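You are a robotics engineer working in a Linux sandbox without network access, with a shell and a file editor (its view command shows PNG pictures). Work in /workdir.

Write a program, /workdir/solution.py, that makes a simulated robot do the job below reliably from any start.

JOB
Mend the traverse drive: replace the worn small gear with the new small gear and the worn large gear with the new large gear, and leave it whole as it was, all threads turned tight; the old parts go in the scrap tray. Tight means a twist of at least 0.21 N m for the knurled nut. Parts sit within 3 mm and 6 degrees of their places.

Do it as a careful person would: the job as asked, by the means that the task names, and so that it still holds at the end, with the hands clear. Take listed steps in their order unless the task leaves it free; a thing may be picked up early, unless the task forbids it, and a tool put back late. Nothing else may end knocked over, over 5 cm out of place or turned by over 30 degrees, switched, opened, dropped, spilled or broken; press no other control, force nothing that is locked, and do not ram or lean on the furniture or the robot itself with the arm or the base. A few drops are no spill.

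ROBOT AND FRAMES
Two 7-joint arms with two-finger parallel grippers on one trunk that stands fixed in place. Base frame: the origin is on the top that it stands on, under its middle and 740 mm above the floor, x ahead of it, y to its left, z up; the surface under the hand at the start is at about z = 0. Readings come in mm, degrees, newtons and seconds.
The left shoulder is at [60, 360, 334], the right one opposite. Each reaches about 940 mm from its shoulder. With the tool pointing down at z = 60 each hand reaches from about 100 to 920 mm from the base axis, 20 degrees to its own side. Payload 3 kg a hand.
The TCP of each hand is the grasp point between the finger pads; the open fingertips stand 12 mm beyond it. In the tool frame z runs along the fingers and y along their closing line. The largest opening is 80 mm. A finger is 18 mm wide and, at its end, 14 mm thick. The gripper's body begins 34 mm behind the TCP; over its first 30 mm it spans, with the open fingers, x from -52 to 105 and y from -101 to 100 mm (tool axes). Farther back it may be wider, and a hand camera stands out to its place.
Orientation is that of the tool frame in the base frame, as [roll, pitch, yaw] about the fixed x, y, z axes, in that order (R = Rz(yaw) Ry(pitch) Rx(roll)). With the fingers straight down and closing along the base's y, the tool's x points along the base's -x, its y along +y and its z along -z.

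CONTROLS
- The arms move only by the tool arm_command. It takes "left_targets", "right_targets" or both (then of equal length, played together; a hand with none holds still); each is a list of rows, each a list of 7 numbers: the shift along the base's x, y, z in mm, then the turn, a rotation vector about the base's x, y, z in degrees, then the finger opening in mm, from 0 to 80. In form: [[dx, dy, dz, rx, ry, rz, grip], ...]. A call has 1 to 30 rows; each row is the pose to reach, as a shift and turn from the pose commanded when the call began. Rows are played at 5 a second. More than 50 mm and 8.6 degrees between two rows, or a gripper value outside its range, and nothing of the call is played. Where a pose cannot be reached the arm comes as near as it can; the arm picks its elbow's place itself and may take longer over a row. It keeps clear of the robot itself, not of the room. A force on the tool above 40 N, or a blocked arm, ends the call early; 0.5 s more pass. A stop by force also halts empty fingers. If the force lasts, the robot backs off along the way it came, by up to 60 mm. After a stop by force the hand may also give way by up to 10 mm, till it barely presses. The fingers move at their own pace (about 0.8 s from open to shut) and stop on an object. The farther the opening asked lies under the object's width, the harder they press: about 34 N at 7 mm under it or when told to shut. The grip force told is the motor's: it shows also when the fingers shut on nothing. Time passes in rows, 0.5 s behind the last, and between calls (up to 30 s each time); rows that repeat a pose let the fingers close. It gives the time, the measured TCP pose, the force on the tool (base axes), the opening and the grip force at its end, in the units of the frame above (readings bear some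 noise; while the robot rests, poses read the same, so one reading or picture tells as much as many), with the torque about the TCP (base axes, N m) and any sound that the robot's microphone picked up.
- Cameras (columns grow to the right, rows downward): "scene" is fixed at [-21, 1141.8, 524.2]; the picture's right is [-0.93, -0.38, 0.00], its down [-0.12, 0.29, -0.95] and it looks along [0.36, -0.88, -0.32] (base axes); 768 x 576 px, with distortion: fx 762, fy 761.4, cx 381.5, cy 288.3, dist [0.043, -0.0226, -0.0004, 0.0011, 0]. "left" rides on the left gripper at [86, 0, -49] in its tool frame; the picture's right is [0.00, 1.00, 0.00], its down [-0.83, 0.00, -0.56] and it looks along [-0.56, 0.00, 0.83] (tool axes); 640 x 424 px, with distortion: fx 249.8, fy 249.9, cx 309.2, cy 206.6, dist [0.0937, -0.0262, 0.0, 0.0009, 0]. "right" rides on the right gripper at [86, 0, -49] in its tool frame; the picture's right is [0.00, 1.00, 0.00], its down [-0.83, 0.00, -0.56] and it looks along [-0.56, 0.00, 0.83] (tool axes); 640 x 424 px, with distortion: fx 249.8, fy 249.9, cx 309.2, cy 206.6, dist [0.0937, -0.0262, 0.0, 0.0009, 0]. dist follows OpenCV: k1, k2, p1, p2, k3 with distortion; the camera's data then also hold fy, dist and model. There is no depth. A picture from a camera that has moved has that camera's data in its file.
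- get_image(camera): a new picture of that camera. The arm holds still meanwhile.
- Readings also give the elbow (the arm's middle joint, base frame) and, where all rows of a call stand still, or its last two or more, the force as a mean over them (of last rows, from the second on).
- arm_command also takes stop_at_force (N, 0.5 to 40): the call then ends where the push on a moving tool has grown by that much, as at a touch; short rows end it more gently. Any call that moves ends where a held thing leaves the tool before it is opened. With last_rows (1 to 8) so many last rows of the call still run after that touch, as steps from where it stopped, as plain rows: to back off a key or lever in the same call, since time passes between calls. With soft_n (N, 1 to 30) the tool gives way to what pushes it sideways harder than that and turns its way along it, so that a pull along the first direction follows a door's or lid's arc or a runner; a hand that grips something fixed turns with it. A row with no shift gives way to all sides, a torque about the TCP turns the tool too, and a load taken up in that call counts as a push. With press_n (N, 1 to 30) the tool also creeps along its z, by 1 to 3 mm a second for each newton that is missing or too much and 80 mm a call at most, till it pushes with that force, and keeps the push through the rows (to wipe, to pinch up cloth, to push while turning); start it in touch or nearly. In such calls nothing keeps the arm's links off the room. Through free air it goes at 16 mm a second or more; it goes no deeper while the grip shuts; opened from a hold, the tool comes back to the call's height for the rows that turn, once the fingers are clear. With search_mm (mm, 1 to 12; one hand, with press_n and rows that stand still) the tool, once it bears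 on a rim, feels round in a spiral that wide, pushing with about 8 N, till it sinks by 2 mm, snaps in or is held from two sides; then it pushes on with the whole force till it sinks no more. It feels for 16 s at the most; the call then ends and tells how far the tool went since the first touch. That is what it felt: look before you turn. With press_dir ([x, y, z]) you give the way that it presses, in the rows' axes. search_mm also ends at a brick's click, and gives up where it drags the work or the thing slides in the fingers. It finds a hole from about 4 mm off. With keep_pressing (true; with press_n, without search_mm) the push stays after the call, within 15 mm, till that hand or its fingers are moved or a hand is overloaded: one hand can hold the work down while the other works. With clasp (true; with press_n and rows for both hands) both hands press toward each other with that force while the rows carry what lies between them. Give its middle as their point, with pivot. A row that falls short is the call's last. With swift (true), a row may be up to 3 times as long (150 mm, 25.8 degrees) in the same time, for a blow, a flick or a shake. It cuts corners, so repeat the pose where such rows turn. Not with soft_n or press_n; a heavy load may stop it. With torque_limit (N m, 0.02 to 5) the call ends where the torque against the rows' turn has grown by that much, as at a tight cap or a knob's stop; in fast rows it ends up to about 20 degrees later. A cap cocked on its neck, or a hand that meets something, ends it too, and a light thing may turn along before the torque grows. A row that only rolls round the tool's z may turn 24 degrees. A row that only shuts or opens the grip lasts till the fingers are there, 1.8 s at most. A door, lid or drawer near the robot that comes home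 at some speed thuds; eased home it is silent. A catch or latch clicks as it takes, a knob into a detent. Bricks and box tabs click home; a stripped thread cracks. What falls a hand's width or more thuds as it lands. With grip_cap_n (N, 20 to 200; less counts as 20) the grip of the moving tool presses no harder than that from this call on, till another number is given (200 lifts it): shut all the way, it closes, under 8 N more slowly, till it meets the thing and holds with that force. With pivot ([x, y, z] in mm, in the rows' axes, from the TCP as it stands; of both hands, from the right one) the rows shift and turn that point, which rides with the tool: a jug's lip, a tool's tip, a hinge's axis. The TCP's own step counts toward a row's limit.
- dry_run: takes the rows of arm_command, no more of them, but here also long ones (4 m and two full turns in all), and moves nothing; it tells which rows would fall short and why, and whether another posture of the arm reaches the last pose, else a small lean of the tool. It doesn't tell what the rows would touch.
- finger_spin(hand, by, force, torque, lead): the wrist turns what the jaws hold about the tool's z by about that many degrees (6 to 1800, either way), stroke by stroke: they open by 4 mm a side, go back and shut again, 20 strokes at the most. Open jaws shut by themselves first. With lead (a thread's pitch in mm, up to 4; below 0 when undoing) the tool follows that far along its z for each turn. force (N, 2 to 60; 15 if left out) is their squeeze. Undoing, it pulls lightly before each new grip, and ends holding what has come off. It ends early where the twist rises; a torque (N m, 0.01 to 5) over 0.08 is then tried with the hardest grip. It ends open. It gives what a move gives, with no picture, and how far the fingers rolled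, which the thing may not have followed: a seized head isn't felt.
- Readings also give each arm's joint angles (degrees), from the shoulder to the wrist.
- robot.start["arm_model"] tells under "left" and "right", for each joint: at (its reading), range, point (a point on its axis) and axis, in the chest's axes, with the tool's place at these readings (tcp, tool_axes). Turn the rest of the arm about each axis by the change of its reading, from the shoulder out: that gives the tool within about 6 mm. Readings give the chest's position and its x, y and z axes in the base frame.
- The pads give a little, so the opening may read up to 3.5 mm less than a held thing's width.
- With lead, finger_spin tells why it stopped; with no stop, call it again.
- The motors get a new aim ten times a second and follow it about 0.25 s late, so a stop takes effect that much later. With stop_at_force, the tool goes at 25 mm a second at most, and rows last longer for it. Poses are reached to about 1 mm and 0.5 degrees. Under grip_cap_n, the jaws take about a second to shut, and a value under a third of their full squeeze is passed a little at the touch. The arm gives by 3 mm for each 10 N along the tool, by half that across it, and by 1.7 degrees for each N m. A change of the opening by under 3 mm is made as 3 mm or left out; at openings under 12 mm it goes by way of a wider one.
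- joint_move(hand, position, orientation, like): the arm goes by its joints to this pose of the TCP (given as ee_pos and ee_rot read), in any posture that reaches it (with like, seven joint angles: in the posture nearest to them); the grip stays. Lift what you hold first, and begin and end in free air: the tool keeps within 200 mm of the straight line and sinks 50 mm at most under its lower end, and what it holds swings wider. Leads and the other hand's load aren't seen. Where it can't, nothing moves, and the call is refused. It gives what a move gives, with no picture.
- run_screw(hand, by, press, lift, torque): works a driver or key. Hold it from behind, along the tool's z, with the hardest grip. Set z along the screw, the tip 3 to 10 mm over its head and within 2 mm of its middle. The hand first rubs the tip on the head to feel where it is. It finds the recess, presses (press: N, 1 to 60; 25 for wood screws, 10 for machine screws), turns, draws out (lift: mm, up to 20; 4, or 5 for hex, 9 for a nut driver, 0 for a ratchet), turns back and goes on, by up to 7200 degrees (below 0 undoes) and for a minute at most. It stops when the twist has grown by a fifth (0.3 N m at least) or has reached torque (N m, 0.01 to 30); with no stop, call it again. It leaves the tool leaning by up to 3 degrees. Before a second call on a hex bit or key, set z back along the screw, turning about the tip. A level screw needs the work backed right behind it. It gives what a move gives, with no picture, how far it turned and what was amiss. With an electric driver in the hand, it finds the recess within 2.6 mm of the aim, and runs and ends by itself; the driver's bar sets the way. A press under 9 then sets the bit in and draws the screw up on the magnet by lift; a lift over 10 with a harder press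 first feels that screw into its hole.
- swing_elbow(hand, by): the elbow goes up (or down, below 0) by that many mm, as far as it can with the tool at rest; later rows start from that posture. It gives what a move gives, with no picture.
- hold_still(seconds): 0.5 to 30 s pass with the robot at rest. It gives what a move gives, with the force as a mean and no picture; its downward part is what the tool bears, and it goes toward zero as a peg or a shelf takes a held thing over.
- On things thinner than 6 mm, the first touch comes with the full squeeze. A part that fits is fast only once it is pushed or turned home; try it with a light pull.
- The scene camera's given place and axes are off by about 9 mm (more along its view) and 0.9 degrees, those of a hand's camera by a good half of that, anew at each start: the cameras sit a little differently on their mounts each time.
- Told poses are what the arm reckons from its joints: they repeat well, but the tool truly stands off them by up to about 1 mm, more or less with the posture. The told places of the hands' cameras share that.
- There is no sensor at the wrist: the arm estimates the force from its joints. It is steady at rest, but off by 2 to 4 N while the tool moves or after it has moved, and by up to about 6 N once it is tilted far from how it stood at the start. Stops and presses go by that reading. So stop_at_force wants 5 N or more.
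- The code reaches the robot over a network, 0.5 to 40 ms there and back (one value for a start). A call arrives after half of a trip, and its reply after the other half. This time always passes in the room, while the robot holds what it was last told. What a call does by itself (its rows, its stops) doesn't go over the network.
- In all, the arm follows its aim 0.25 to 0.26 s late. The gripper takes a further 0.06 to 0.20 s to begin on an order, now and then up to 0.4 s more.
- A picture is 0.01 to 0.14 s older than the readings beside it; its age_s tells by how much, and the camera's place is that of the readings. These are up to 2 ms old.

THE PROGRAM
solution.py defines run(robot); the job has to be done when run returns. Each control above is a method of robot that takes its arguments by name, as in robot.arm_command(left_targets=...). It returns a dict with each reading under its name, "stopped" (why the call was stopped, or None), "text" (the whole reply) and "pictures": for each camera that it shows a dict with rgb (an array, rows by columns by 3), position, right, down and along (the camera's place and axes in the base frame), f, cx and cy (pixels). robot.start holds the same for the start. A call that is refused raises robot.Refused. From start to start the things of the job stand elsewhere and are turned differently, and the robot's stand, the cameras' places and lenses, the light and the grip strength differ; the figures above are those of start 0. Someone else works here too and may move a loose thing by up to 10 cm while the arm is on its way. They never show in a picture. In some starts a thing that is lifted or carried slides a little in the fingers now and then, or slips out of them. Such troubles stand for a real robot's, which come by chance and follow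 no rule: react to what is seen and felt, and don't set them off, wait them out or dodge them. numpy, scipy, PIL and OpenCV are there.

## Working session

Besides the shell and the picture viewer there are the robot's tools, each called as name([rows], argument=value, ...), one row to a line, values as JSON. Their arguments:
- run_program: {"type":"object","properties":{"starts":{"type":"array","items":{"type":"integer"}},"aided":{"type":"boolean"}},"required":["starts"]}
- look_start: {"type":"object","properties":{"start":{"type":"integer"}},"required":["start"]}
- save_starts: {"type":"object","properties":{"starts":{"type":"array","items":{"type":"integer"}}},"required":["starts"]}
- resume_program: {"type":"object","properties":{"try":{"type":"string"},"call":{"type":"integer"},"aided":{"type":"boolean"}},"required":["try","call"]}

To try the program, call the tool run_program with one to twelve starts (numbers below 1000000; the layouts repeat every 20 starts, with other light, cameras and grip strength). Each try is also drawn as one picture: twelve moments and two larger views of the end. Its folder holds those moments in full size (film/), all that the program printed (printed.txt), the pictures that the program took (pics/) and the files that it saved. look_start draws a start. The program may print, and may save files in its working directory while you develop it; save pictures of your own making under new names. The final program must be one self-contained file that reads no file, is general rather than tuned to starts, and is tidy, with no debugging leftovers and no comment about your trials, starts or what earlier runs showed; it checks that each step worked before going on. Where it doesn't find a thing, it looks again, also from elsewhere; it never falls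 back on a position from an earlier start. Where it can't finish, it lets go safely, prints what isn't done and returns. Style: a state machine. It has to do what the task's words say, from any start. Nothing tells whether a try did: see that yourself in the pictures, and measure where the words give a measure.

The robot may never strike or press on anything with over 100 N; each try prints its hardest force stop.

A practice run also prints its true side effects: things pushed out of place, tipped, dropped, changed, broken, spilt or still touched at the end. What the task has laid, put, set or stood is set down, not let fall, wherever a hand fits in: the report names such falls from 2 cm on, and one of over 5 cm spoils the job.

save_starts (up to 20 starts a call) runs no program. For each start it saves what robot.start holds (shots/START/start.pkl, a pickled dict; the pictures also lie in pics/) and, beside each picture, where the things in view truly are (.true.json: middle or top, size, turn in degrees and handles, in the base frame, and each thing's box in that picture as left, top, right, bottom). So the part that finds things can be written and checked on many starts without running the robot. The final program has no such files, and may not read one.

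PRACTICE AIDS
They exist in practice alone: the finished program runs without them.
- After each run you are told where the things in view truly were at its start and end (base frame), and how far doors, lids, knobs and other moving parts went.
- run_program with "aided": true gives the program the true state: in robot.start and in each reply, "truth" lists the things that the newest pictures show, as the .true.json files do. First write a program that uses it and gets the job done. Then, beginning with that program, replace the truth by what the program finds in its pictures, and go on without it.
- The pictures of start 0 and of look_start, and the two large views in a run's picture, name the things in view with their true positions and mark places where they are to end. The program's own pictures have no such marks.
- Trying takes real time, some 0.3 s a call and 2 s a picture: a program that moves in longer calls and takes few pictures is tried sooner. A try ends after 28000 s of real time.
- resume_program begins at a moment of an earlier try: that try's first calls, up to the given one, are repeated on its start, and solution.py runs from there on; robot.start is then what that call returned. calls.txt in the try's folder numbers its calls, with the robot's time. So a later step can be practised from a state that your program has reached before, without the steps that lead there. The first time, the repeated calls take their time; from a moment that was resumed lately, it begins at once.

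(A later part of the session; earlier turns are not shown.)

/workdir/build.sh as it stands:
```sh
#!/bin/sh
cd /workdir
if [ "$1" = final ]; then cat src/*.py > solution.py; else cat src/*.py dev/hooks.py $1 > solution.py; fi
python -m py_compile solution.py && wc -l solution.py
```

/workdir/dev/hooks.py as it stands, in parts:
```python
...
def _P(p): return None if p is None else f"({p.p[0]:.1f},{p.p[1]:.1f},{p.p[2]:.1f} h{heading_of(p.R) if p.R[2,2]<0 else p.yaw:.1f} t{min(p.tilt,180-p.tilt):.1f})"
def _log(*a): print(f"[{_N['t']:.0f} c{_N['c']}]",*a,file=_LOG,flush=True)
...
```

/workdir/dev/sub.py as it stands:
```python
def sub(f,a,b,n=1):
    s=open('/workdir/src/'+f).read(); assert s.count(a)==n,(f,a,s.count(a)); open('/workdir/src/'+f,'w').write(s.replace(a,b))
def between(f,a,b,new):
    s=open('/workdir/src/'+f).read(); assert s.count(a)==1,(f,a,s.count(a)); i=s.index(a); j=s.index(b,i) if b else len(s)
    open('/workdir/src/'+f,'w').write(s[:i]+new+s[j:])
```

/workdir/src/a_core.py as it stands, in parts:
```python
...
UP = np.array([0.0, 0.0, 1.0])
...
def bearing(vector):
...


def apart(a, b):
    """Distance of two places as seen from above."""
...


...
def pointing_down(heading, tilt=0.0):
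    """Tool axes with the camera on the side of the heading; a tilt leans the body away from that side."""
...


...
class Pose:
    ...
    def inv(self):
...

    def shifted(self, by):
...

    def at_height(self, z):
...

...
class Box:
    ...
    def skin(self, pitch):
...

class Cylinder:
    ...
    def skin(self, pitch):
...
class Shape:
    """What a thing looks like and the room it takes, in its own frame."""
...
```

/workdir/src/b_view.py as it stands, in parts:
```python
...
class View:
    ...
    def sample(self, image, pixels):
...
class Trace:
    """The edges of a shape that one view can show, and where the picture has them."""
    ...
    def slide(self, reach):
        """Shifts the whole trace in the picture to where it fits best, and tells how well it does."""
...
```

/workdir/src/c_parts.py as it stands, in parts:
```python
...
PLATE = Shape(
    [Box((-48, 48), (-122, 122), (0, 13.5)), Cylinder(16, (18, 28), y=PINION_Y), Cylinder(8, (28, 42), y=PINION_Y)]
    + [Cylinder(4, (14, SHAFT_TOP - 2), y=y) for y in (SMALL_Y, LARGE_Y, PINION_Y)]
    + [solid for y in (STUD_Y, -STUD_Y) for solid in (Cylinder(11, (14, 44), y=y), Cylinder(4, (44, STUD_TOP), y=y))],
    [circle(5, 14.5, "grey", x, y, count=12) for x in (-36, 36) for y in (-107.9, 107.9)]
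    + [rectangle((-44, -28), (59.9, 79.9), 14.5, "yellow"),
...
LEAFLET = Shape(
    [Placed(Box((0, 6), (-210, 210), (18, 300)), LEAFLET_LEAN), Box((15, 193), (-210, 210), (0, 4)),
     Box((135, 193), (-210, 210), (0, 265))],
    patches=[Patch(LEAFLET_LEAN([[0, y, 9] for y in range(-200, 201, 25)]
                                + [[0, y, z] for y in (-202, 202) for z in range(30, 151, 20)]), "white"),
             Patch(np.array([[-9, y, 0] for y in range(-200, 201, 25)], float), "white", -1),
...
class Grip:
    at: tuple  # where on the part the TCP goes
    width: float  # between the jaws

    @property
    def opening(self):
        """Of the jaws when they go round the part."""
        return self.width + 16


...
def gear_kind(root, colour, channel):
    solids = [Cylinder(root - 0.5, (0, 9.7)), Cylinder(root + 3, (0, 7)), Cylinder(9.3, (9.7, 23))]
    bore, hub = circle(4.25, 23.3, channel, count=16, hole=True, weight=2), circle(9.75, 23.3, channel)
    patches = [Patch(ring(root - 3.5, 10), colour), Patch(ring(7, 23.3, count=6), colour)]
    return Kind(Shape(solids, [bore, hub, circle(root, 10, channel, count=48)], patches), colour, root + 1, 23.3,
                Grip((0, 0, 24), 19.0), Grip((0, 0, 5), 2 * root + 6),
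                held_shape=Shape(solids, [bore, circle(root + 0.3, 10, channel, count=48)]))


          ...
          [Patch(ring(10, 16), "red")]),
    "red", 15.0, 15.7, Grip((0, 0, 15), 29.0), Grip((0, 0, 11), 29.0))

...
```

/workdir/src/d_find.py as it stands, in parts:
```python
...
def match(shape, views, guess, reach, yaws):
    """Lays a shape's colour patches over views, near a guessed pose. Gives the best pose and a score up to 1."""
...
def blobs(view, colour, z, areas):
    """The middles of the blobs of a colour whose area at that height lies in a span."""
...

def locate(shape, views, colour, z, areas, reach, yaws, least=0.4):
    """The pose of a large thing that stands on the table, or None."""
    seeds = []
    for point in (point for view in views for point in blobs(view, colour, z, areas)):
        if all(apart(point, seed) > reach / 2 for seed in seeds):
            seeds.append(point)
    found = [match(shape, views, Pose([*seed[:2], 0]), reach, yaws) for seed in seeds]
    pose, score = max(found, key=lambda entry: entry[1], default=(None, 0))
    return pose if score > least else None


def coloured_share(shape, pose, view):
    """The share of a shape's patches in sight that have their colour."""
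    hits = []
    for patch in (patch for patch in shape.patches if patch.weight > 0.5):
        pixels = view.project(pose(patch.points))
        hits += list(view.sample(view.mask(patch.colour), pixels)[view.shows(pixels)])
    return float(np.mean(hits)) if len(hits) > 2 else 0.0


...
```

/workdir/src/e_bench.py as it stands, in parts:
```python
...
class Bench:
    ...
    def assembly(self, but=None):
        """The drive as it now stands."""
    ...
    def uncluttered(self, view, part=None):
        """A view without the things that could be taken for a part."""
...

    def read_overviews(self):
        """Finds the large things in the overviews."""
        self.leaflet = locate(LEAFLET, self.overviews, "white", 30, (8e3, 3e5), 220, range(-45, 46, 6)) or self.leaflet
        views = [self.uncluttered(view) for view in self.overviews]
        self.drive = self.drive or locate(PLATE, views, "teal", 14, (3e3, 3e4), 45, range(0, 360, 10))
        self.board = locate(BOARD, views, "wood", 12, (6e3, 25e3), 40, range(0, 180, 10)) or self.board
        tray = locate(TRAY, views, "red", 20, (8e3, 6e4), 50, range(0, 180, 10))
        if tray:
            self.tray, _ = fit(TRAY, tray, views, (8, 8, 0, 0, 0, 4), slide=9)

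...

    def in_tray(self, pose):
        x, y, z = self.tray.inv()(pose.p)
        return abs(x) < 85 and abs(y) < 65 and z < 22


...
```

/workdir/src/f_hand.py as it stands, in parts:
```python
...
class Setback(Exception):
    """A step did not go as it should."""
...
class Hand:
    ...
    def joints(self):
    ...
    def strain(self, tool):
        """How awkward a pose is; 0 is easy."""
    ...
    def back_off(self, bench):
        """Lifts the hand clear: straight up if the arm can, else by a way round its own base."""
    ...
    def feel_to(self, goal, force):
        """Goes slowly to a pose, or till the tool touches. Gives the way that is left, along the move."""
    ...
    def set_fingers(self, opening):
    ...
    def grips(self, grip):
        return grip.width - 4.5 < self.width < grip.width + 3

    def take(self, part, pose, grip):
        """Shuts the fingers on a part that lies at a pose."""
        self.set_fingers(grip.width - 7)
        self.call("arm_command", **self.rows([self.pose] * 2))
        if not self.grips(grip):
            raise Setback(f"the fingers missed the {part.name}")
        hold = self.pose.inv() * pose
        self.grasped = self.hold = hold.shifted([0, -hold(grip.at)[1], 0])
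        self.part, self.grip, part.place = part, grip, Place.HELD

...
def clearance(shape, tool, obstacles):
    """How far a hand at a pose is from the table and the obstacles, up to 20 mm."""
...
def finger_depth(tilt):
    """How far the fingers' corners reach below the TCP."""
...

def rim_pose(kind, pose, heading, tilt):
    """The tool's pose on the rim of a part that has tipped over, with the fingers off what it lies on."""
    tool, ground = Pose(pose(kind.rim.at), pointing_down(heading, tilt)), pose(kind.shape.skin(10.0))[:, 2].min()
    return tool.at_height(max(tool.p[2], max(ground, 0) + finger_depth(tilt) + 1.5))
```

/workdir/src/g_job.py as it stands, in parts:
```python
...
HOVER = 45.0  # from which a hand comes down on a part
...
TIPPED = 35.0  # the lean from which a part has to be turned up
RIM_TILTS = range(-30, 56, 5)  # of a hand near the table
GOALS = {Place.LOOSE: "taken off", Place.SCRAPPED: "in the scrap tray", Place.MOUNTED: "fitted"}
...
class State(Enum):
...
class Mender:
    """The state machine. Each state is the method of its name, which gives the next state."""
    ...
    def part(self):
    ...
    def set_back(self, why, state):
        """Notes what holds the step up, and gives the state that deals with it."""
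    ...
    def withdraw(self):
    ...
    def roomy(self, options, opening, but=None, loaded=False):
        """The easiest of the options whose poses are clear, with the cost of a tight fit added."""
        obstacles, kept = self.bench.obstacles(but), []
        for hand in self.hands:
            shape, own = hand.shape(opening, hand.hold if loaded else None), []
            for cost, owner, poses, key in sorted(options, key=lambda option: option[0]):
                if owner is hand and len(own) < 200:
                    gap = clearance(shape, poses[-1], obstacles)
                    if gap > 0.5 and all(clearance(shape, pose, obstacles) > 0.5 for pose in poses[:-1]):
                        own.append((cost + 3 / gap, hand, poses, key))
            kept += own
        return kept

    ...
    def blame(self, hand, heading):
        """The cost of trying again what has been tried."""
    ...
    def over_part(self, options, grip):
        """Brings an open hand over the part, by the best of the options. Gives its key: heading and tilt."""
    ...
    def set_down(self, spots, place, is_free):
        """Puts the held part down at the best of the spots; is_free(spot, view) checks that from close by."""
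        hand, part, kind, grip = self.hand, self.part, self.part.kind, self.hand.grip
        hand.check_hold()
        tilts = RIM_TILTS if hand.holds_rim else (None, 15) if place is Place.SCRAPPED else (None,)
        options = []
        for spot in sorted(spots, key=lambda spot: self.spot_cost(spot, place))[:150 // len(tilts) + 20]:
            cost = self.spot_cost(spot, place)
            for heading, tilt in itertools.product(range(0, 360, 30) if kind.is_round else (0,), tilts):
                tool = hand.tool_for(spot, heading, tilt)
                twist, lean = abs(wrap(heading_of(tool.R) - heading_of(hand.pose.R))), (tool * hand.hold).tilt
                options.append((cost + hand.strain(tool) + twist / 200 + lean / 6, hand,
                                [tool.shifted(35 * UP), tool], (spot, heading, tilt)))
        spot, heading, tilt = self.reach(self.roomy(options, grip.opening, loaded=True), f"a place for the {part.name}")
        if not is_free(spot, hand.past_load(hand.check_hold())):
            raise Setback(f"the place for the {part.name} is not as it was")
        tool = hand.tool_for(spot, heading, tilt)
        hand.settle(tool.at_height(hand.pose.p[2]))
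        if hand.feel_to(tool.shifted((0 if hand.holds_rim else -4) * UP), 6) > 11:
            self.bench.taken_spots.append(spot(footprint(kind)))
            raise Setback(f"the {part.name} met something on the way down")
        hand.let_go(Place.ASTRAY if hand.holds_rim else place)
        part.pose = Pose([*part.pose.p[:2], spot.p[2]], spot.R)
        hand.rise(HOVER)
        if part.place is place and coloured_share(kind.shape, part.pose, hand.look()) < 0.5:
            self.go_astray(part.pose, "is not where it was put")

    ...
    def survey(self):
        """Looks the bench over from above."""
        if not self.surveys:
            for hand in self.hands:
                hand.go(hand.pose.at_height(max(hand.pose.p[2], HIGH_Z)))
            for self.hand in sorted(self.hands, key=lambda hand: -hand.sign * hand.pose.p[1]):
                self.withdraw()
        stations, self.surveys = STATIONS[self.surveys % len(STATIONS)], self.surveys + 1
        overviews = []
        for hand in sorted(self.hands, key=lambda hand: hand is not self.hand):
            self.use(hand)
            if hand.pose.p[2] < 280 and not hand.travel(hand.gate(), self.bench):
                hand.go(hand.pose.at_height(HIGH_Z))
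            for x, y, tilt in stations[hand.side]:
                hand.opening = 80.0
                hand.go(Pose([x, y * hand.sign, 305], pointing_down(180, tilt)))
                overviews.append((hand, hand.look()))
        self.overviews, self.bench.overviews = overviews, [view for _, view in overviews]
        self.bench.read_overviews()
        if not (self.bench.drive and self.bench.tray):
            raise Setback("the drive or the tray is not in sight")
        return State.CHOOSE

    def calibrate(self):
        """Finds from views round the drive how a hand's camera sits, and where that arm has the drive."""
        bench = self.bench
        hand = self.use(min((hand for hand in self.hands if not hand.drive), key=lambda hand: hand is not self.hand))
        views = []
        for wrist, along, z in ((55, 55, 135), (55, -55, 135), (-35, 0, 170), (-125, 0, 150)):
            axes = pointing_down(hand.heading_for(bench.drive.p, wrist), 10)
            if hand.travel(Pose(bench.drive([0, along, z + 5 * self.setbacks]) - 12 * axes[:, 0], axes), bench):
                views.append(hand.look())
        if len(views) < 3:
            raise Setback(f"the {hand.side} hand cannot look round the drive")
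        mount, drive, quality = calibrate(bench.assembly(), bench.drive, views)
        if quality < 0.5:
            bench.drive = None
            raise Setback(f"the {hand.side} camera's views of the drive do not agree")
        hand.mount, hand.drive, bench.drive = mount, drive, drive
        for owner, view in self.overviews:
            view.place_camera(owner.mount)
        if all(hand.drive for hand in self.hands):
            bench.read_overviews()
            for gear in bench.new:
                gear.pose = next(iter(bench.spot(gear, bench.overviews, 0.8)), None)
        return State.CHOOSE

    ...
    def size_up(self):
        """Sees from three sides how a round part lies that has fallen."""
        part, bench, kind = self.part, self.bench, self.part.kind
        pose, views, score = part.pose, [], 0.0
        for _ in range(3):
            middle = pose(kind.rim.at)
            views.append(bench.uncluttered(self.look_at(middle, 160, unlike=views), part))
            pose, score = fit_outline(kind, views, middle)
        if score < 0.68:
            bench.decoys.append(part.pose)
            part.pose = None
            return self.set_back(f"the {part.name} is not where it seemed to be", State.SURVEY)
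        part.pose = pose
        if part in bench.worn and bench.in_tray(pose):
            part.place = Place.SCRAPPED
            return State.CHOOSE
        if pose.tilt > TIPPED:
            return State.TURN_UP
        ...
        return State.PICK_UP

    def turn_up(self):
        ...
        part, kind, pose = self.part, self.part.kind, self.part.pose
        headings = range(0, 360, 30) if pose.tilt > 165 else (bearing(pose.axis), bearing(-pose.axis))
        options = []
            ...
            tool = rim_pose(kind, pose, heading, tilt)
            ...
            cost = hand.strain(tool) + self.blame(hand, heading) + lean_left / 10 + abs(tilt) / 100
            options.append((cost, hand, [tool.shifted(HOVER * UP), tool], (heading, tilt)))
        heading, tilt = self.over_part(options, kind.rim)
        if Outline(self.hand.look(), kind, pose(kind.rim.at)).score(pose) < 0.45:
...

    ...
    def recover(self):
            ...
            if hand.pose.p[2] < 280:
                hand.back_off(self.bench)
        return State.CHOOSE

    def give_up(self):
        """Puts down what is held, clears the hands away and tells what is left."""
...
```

```bash
cd /workdir && cat > /tmp/e4.py <<'E'
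exec(open('/workdir/dev/sub.py').read())
B='e_bench.py'; G='g_job.py'; D='d_find.py'; C='c_parts.py'; F='f_hand.py'
between(D,'def locate(','def coloured_share','''def locate(shape, views, colour, z, areas, reach, yaws):
    """The pose of a large thing that stands on the table, or None. Its edges tell it from others of its colour."""
    seeds = []
    for point in (point for view in views for point in blobs(view, colour, z, areas)):
        if all(apart(point, seed) > reach / 2 for seed in seeds):
            seeds.append(point)
    found = [(score + sum(Trace(view, shape, pose).slide(12) for view in views if shape.edges) / 2, pose)
             for pose, score in (match(shape, views, Pose([*seed[:2], 0]), reach, yaws) for seed in seeds) if score > 0.25]
    return max(found, key=lambda entry: entry[0])[1] if found else None


''')
between(B,'    def read_overviews(self):','        self.board = locate','''    def read_overviews(self, drive_too=False):
        """Finds the large things in the overviews."""
        self.leaflet = locate(LEAFLET, self.overviews, "white", 30, (8e3, 3e5), 220, range(-45, 46, 6)) or self.leaflet
        views, whole = [self.uncluttered(view) for view in self.overviews], self.assembly()
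        if drive_too:
            shape = Shape(whole.solids, whole.edges, PLATE.patches)
            self.drive = locate(shape, views, "teal", 14, (3e3, 3e4), 45, range(0, 360, 10))
''')
sub(G,'''        self.bench.read_overviews()
        if not''','''        self.bench.read_overviews(drive_too=not any(hand.drive for hand in self.hands))
        if not''')
sub(G,'''            raise Setback(f"the {hand.side} hand cannot look round the drive")
''','''            return self.set_back(f"the {hand.side} hand cannot look round the drive", State.SURVEY)
''')
sub(G,'''            bench.drive = None
            raise Setback(f"the {hand.side} camera's views of the drive do not agree")
''','''            return self.set_back(f"the {hand.side} camera's views of the drive do not agree", State.SURVEY)
''')
sub(G,'''                    gap = clearance(shape, poses[-1], obstacles)
                    if gap > 0.5 and all(clearance(shape, pose, obstacles) > 0.5 for pose in poses[:-1]):
''','''                    gap = clearance(shape, poses[-1], obstacles)
                    way = (Pose(end.p + share * (start.p - end.p), start.R)
                           for start, end in zip(poses, poses[1:]) for share in (1, 0.25, 0.5, 0.75))
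                    if gap > 0.5 and all(clearance(shape, pose, obstacles) > 0.5 for pose in way):
''')
# rim grips from any side
sub(C,'''    width: float  # between the jaws
''','''    width: float  # between the jaws
    slack: float = 4.5  # by which the jaws may shut further on it
''')
sub(C,'Grip((0, 0, 5), 2 * root + 6),','Grip((0, 0, 5), 2 * root + 6, slack=2 * root),')
sub(C,'Grip((0, 0, 11), 29.0))','Grip((0, 0, 11), 29.0, slack=23))')
sub(F,'return grip.width - 4.5 < self.width < grip.width + 3','return grip.width - grip.slack < self.width < grip.width + 3')
sub(F,'self.set_fingers(grip.width - 7)','self.set_fingers(grip.width - grip.slack - 2.5)')
between(F,'def rim_pose(',None,'''def rim_pose(kind, pose, heading, tilt):
    """The tool's pose round a part that has tipped over, with the fingers off what it lies on."""
    tool, points = Pose(pose(kind.rim.at), pointing_down(heading, tilt)), pose(kind.shape.skin(10.0))
    across = tool.inv()(points)[:, 1]
    tool = tool.shifted((across.min() + across.max()) / 2 * tool.R[:, 1])
    return tool.at_height(max(tool.p[2], max(points[:, 2].min(), 0) + finger_depth(tilt) + 1.5))


''')
between(G,'        headings = range(0, 360, 30) if pose.tilt > 165','            options.append((cost, hand, [tool.shifted(HOVER * UP), tool], (heading, tilt)))\n        heading, tilt = self.over_part(options, kind.rim)','''        options = []
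        for hand, heading, tilt in itertools.product(self.hands, bearing(pose.axis) + np.arange(0, 360, 15), RIM_TILTS):
            tool = rim_pose(kind, pose, heading, tilt)
            axis = pose.axis @ tool.R
            lean_left = min(Pose(R=pointing_down(0, end) @ tool.R.T @ pose.R).tilt for end in RIM_TILTS[::2])
            askew = 6 * abs(axis[1]) + 8 * abs(axis[1]) * np.hypot(axis[0], axis[2])  # rim, else faces, else corners
            cost = hand.strain(tool) + self.blame(hand, heading) + askew + lean_left / 10 + abs(tilt) / 100
''')
sub(G,'RIM_TILTS = range(-30, 56, 5)','RIM_TILTS = range(-30, 61, 5)')
sub(G,'''        if hand.feel_to(tool.shifted((0 if hand.holds_rim else -4) * UP), 6) > 11:
''','''        beyond, allowed = (0, 20) if hand.holds_rim else (4, 11)
        if hand.feel_to(tool.shifted(-beyond * UP), 6) > allowed:
''')
sub(G,'''                hand.back_off(self.bench)
        return State.CHOOSE''','''                hand.back_off(self.bench)
            if not hand.part and abs(hand.joints[2]) > 60:  # the elbow has come round
                self.withdraw()
        return State.CHOOSE''')
E
python /tmp/e4.py && sed -n '/def turn_up/,/def pick_up/p' src/g_job.py
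```

```text
    def turn_up(self):
        """Takes a part that has tipped over by its rim, such that the hand can turn it as far upright as may be."""
        part, kind, pose = self.part, self.part.kind, self.part.pose
        options = []
        for hand, heading, tilt in itertools.product(self.hands, bearing(pose.axis) + np.arange(0, 360, 15), RIM_TILTS):
            tool = rim_pose(kind, pose, heading, tilt)
            axis = pose.axis @ tool.R
            lean_left = min(Pose(R=pointing_down(0, end) @ tool.R.T @ pose.R).tilt for end in RIM_TILTS[::2])
            askew = 6 * abs(axis[1]) + 8 * abs(axis[1]) * np.hypot(axis[0], axis[2])  # rim, else faces, else corners
            cost = hand.strain(tool) + self.blame(hand, heading) + askew + lean_left / 10 + abs(tilt) / 100
            options.append((cost, hand, [tool.shifted(HOVER * UP), tool], (heading, tilt)))
        heading, tilt = self.over_part(options, kind.rim)
        if Outline(self.hand.look(), kind, pose(kind.rim.at)).score(pose) < 0.45:
            raise Setback(f"the {part.name} is no longer where it was")
        self.come_down(rim_pose(kind, pose, heading, tilt))
        self.hand.take(part, pose, kind.rim)
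        self.hand.rise(30)
        return self.set_back(f"the {part.name} has tipped over", State.CHOOSE)

    def pick_up(self):
```

```bash
cd /workdir && cat > /tmp/e5.py <<'E'
exec(open('/workdir/dev/sub.py').read())
sub('e_bench.py','''    def in_tray(self, pose):
        x, y, z = self.tray.inv()(pose.p)
        return abs(x) < 85 and abs(y) < 65 and z < 22''','''    def in_tray(self, point):
        x, y, z = self.tray.inv()(point)
        return abs(x) < 80 and abs(y) < 60 and z < 36''')
sub('g_job.py','bench.in_tray(pose)','bench.in_tray(pose(kind.rim.at))')
E
python /tmp/e5.py; grep -h "DROP bridge" runs/022_*/log.txt; grep -h "slipped out" runs/01[568]_*/log.txt runs/02*/log.txt | sed 's/.*Held up: //' | sort | uniq -c; for f in runs/01[568]_*/log.txt runs/023*/log.txt; do grep -B2 "slipped out" $f | grep arm_co | tail -1 | cut -c1-330 | sed "s#^#${f:5:11} #"; done
```

```text
[639 c202] DROP bridge tilt 100 over False -> [518.0, -295.0, 13.0] 0 [220.0, 32.0, 26.0] moved 22
[661 c206] DROP bridge tilt 50 over False -> [483.0, -24.0, 13.0] 0 [220.0, 32.0, 26.0] moved 50
      1 [557 c163] LABFAIL new small gear the new small gear slipped out of the fingers
      1 [628 c182] LABFAIL bridge the bridge slipped out of the fingers
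      1 [675 c258] LABFAIL new large gear the new large gear slipped out of the fingers
      1 the bridge slipped out of the fingers.
      1 the new large gear slipped out of the fingers.
      1 the new small gear slipped out of the fingers.
      2 the nut at the far end slipped out of the fingers.
      2 the nut at the pinion's end slipped out of the fingers.
016_start47 [840 c419]    arm_co r 30  (220.2,99.8,57.2 h-40.9 t0.6) F [0.1, -1.9, 0.6] w 21.8 q [29, 27, 36, 136, -39, 26, -39] stopped in row 21 (right hand): the held thing left the tool; the commanded pose is now the measured one
016_start55 [1014 c406]    arm_co l 30  (400.5,-20.6,56.7 h57.4 t0.4) F [-0.8, 1.3, 0.2] w 22.3 q [49, 23, 0, 134, 0, 21, -74] stopped in row 12 (left hand): the held thing left the tool; the commanded pose is now the measured one
018_start54 [804 c311]    arm_co r 7  (342.5,102.2,83.6 h-2.7 t0.6) F [0.8, -0.5, 0.8] w 22.2 q [52, 23, 5, 128, -5, 27, -114] stopped in row 6 (right hand): the held thing left the tool; the commanded pose is now the measured one
018_start68 [886 c345]    arm_co r 14  (189.6,26.3,99.8 h-77.2 t1.3) F [1.4, 0.1, -0.4] w 12.2 q [40, 6, 29, 155, -8, 17, -25] stopped in row 8 (right hand): the held thing left the tool; the commanded pose is now the measured one
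023_start96 [296 c86]    arm_co l 9  (412.2,16.0,59.9 h18.4 t0.3) F [-1.9, -0.6, 1.5] w 22.3 q [51, 21, -6, 138, 5, 20, -121] stopped in row 4 (left hand): the held thing left the tool; the commanded pose is now the measured one
```

```bash
cd /workdir && cat > dev/x_slips.py <<'E'

# ---- forced slip-outs on the way (dev only)
import random as _rnd
_enter2=Mender.enter
def _e2(self,state):
    if 'plan' not in _N:
        _N['rnd']=r=_rnd.Random(int(self.robot.start['pictures']['left']['rgb'].sum()))
        _N['plan']={k:r.uniform(0,1) for k in r.sample([10,9,7,6,5,4,2,1],3)+[8,3]}
    _N['step']=len(self.steps); _N['m']=self
    return _enter2(self,state)
Mender.enter=_e2
_call2=Hand.call
def _c2(self,control,**k):
    key=self.side+'_targets'
    if control=='arm_command' and self.part and _N['step'] in _N['plan'] and len(k)==1 and len(k[key])>5 and _N['state'] in('PUT_ASIDE','SCRAP','SEAT','START_NUT'):
        rows=k[key]; share=_N['plan'].pop(_N['step']); d=_N['m'].bench.drive
        near=[i for i,r in enumerate(rows) if abs(d.inv()(self.pose.p+r[:3])[0])<70 and abs(d.inv()(self.pose.p+r[:3])[1])<140]
        pool=near if near and _N['rnd'].random()<0.8 else range(len(rows)); i=pool[int(share*len(pool))]
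        rows=[list(r) for r in rows[:i+2]]
        for r in rows[i:]: r[6]=self.opening+22
        _call2(self,control,**{key:rows}); _call2(self,'hold_still',seconds=1.0)
        r=_call2(self,control,**self.rows([self.pose]*3)); _log('FORCED SLIP',self.part.name,_P(self.pose)); return r
    return _call2(self,control,**k)
Hand.call=_c2
E
./build.sh dev/x_slips.py
```

```text
1878 solution.py
```

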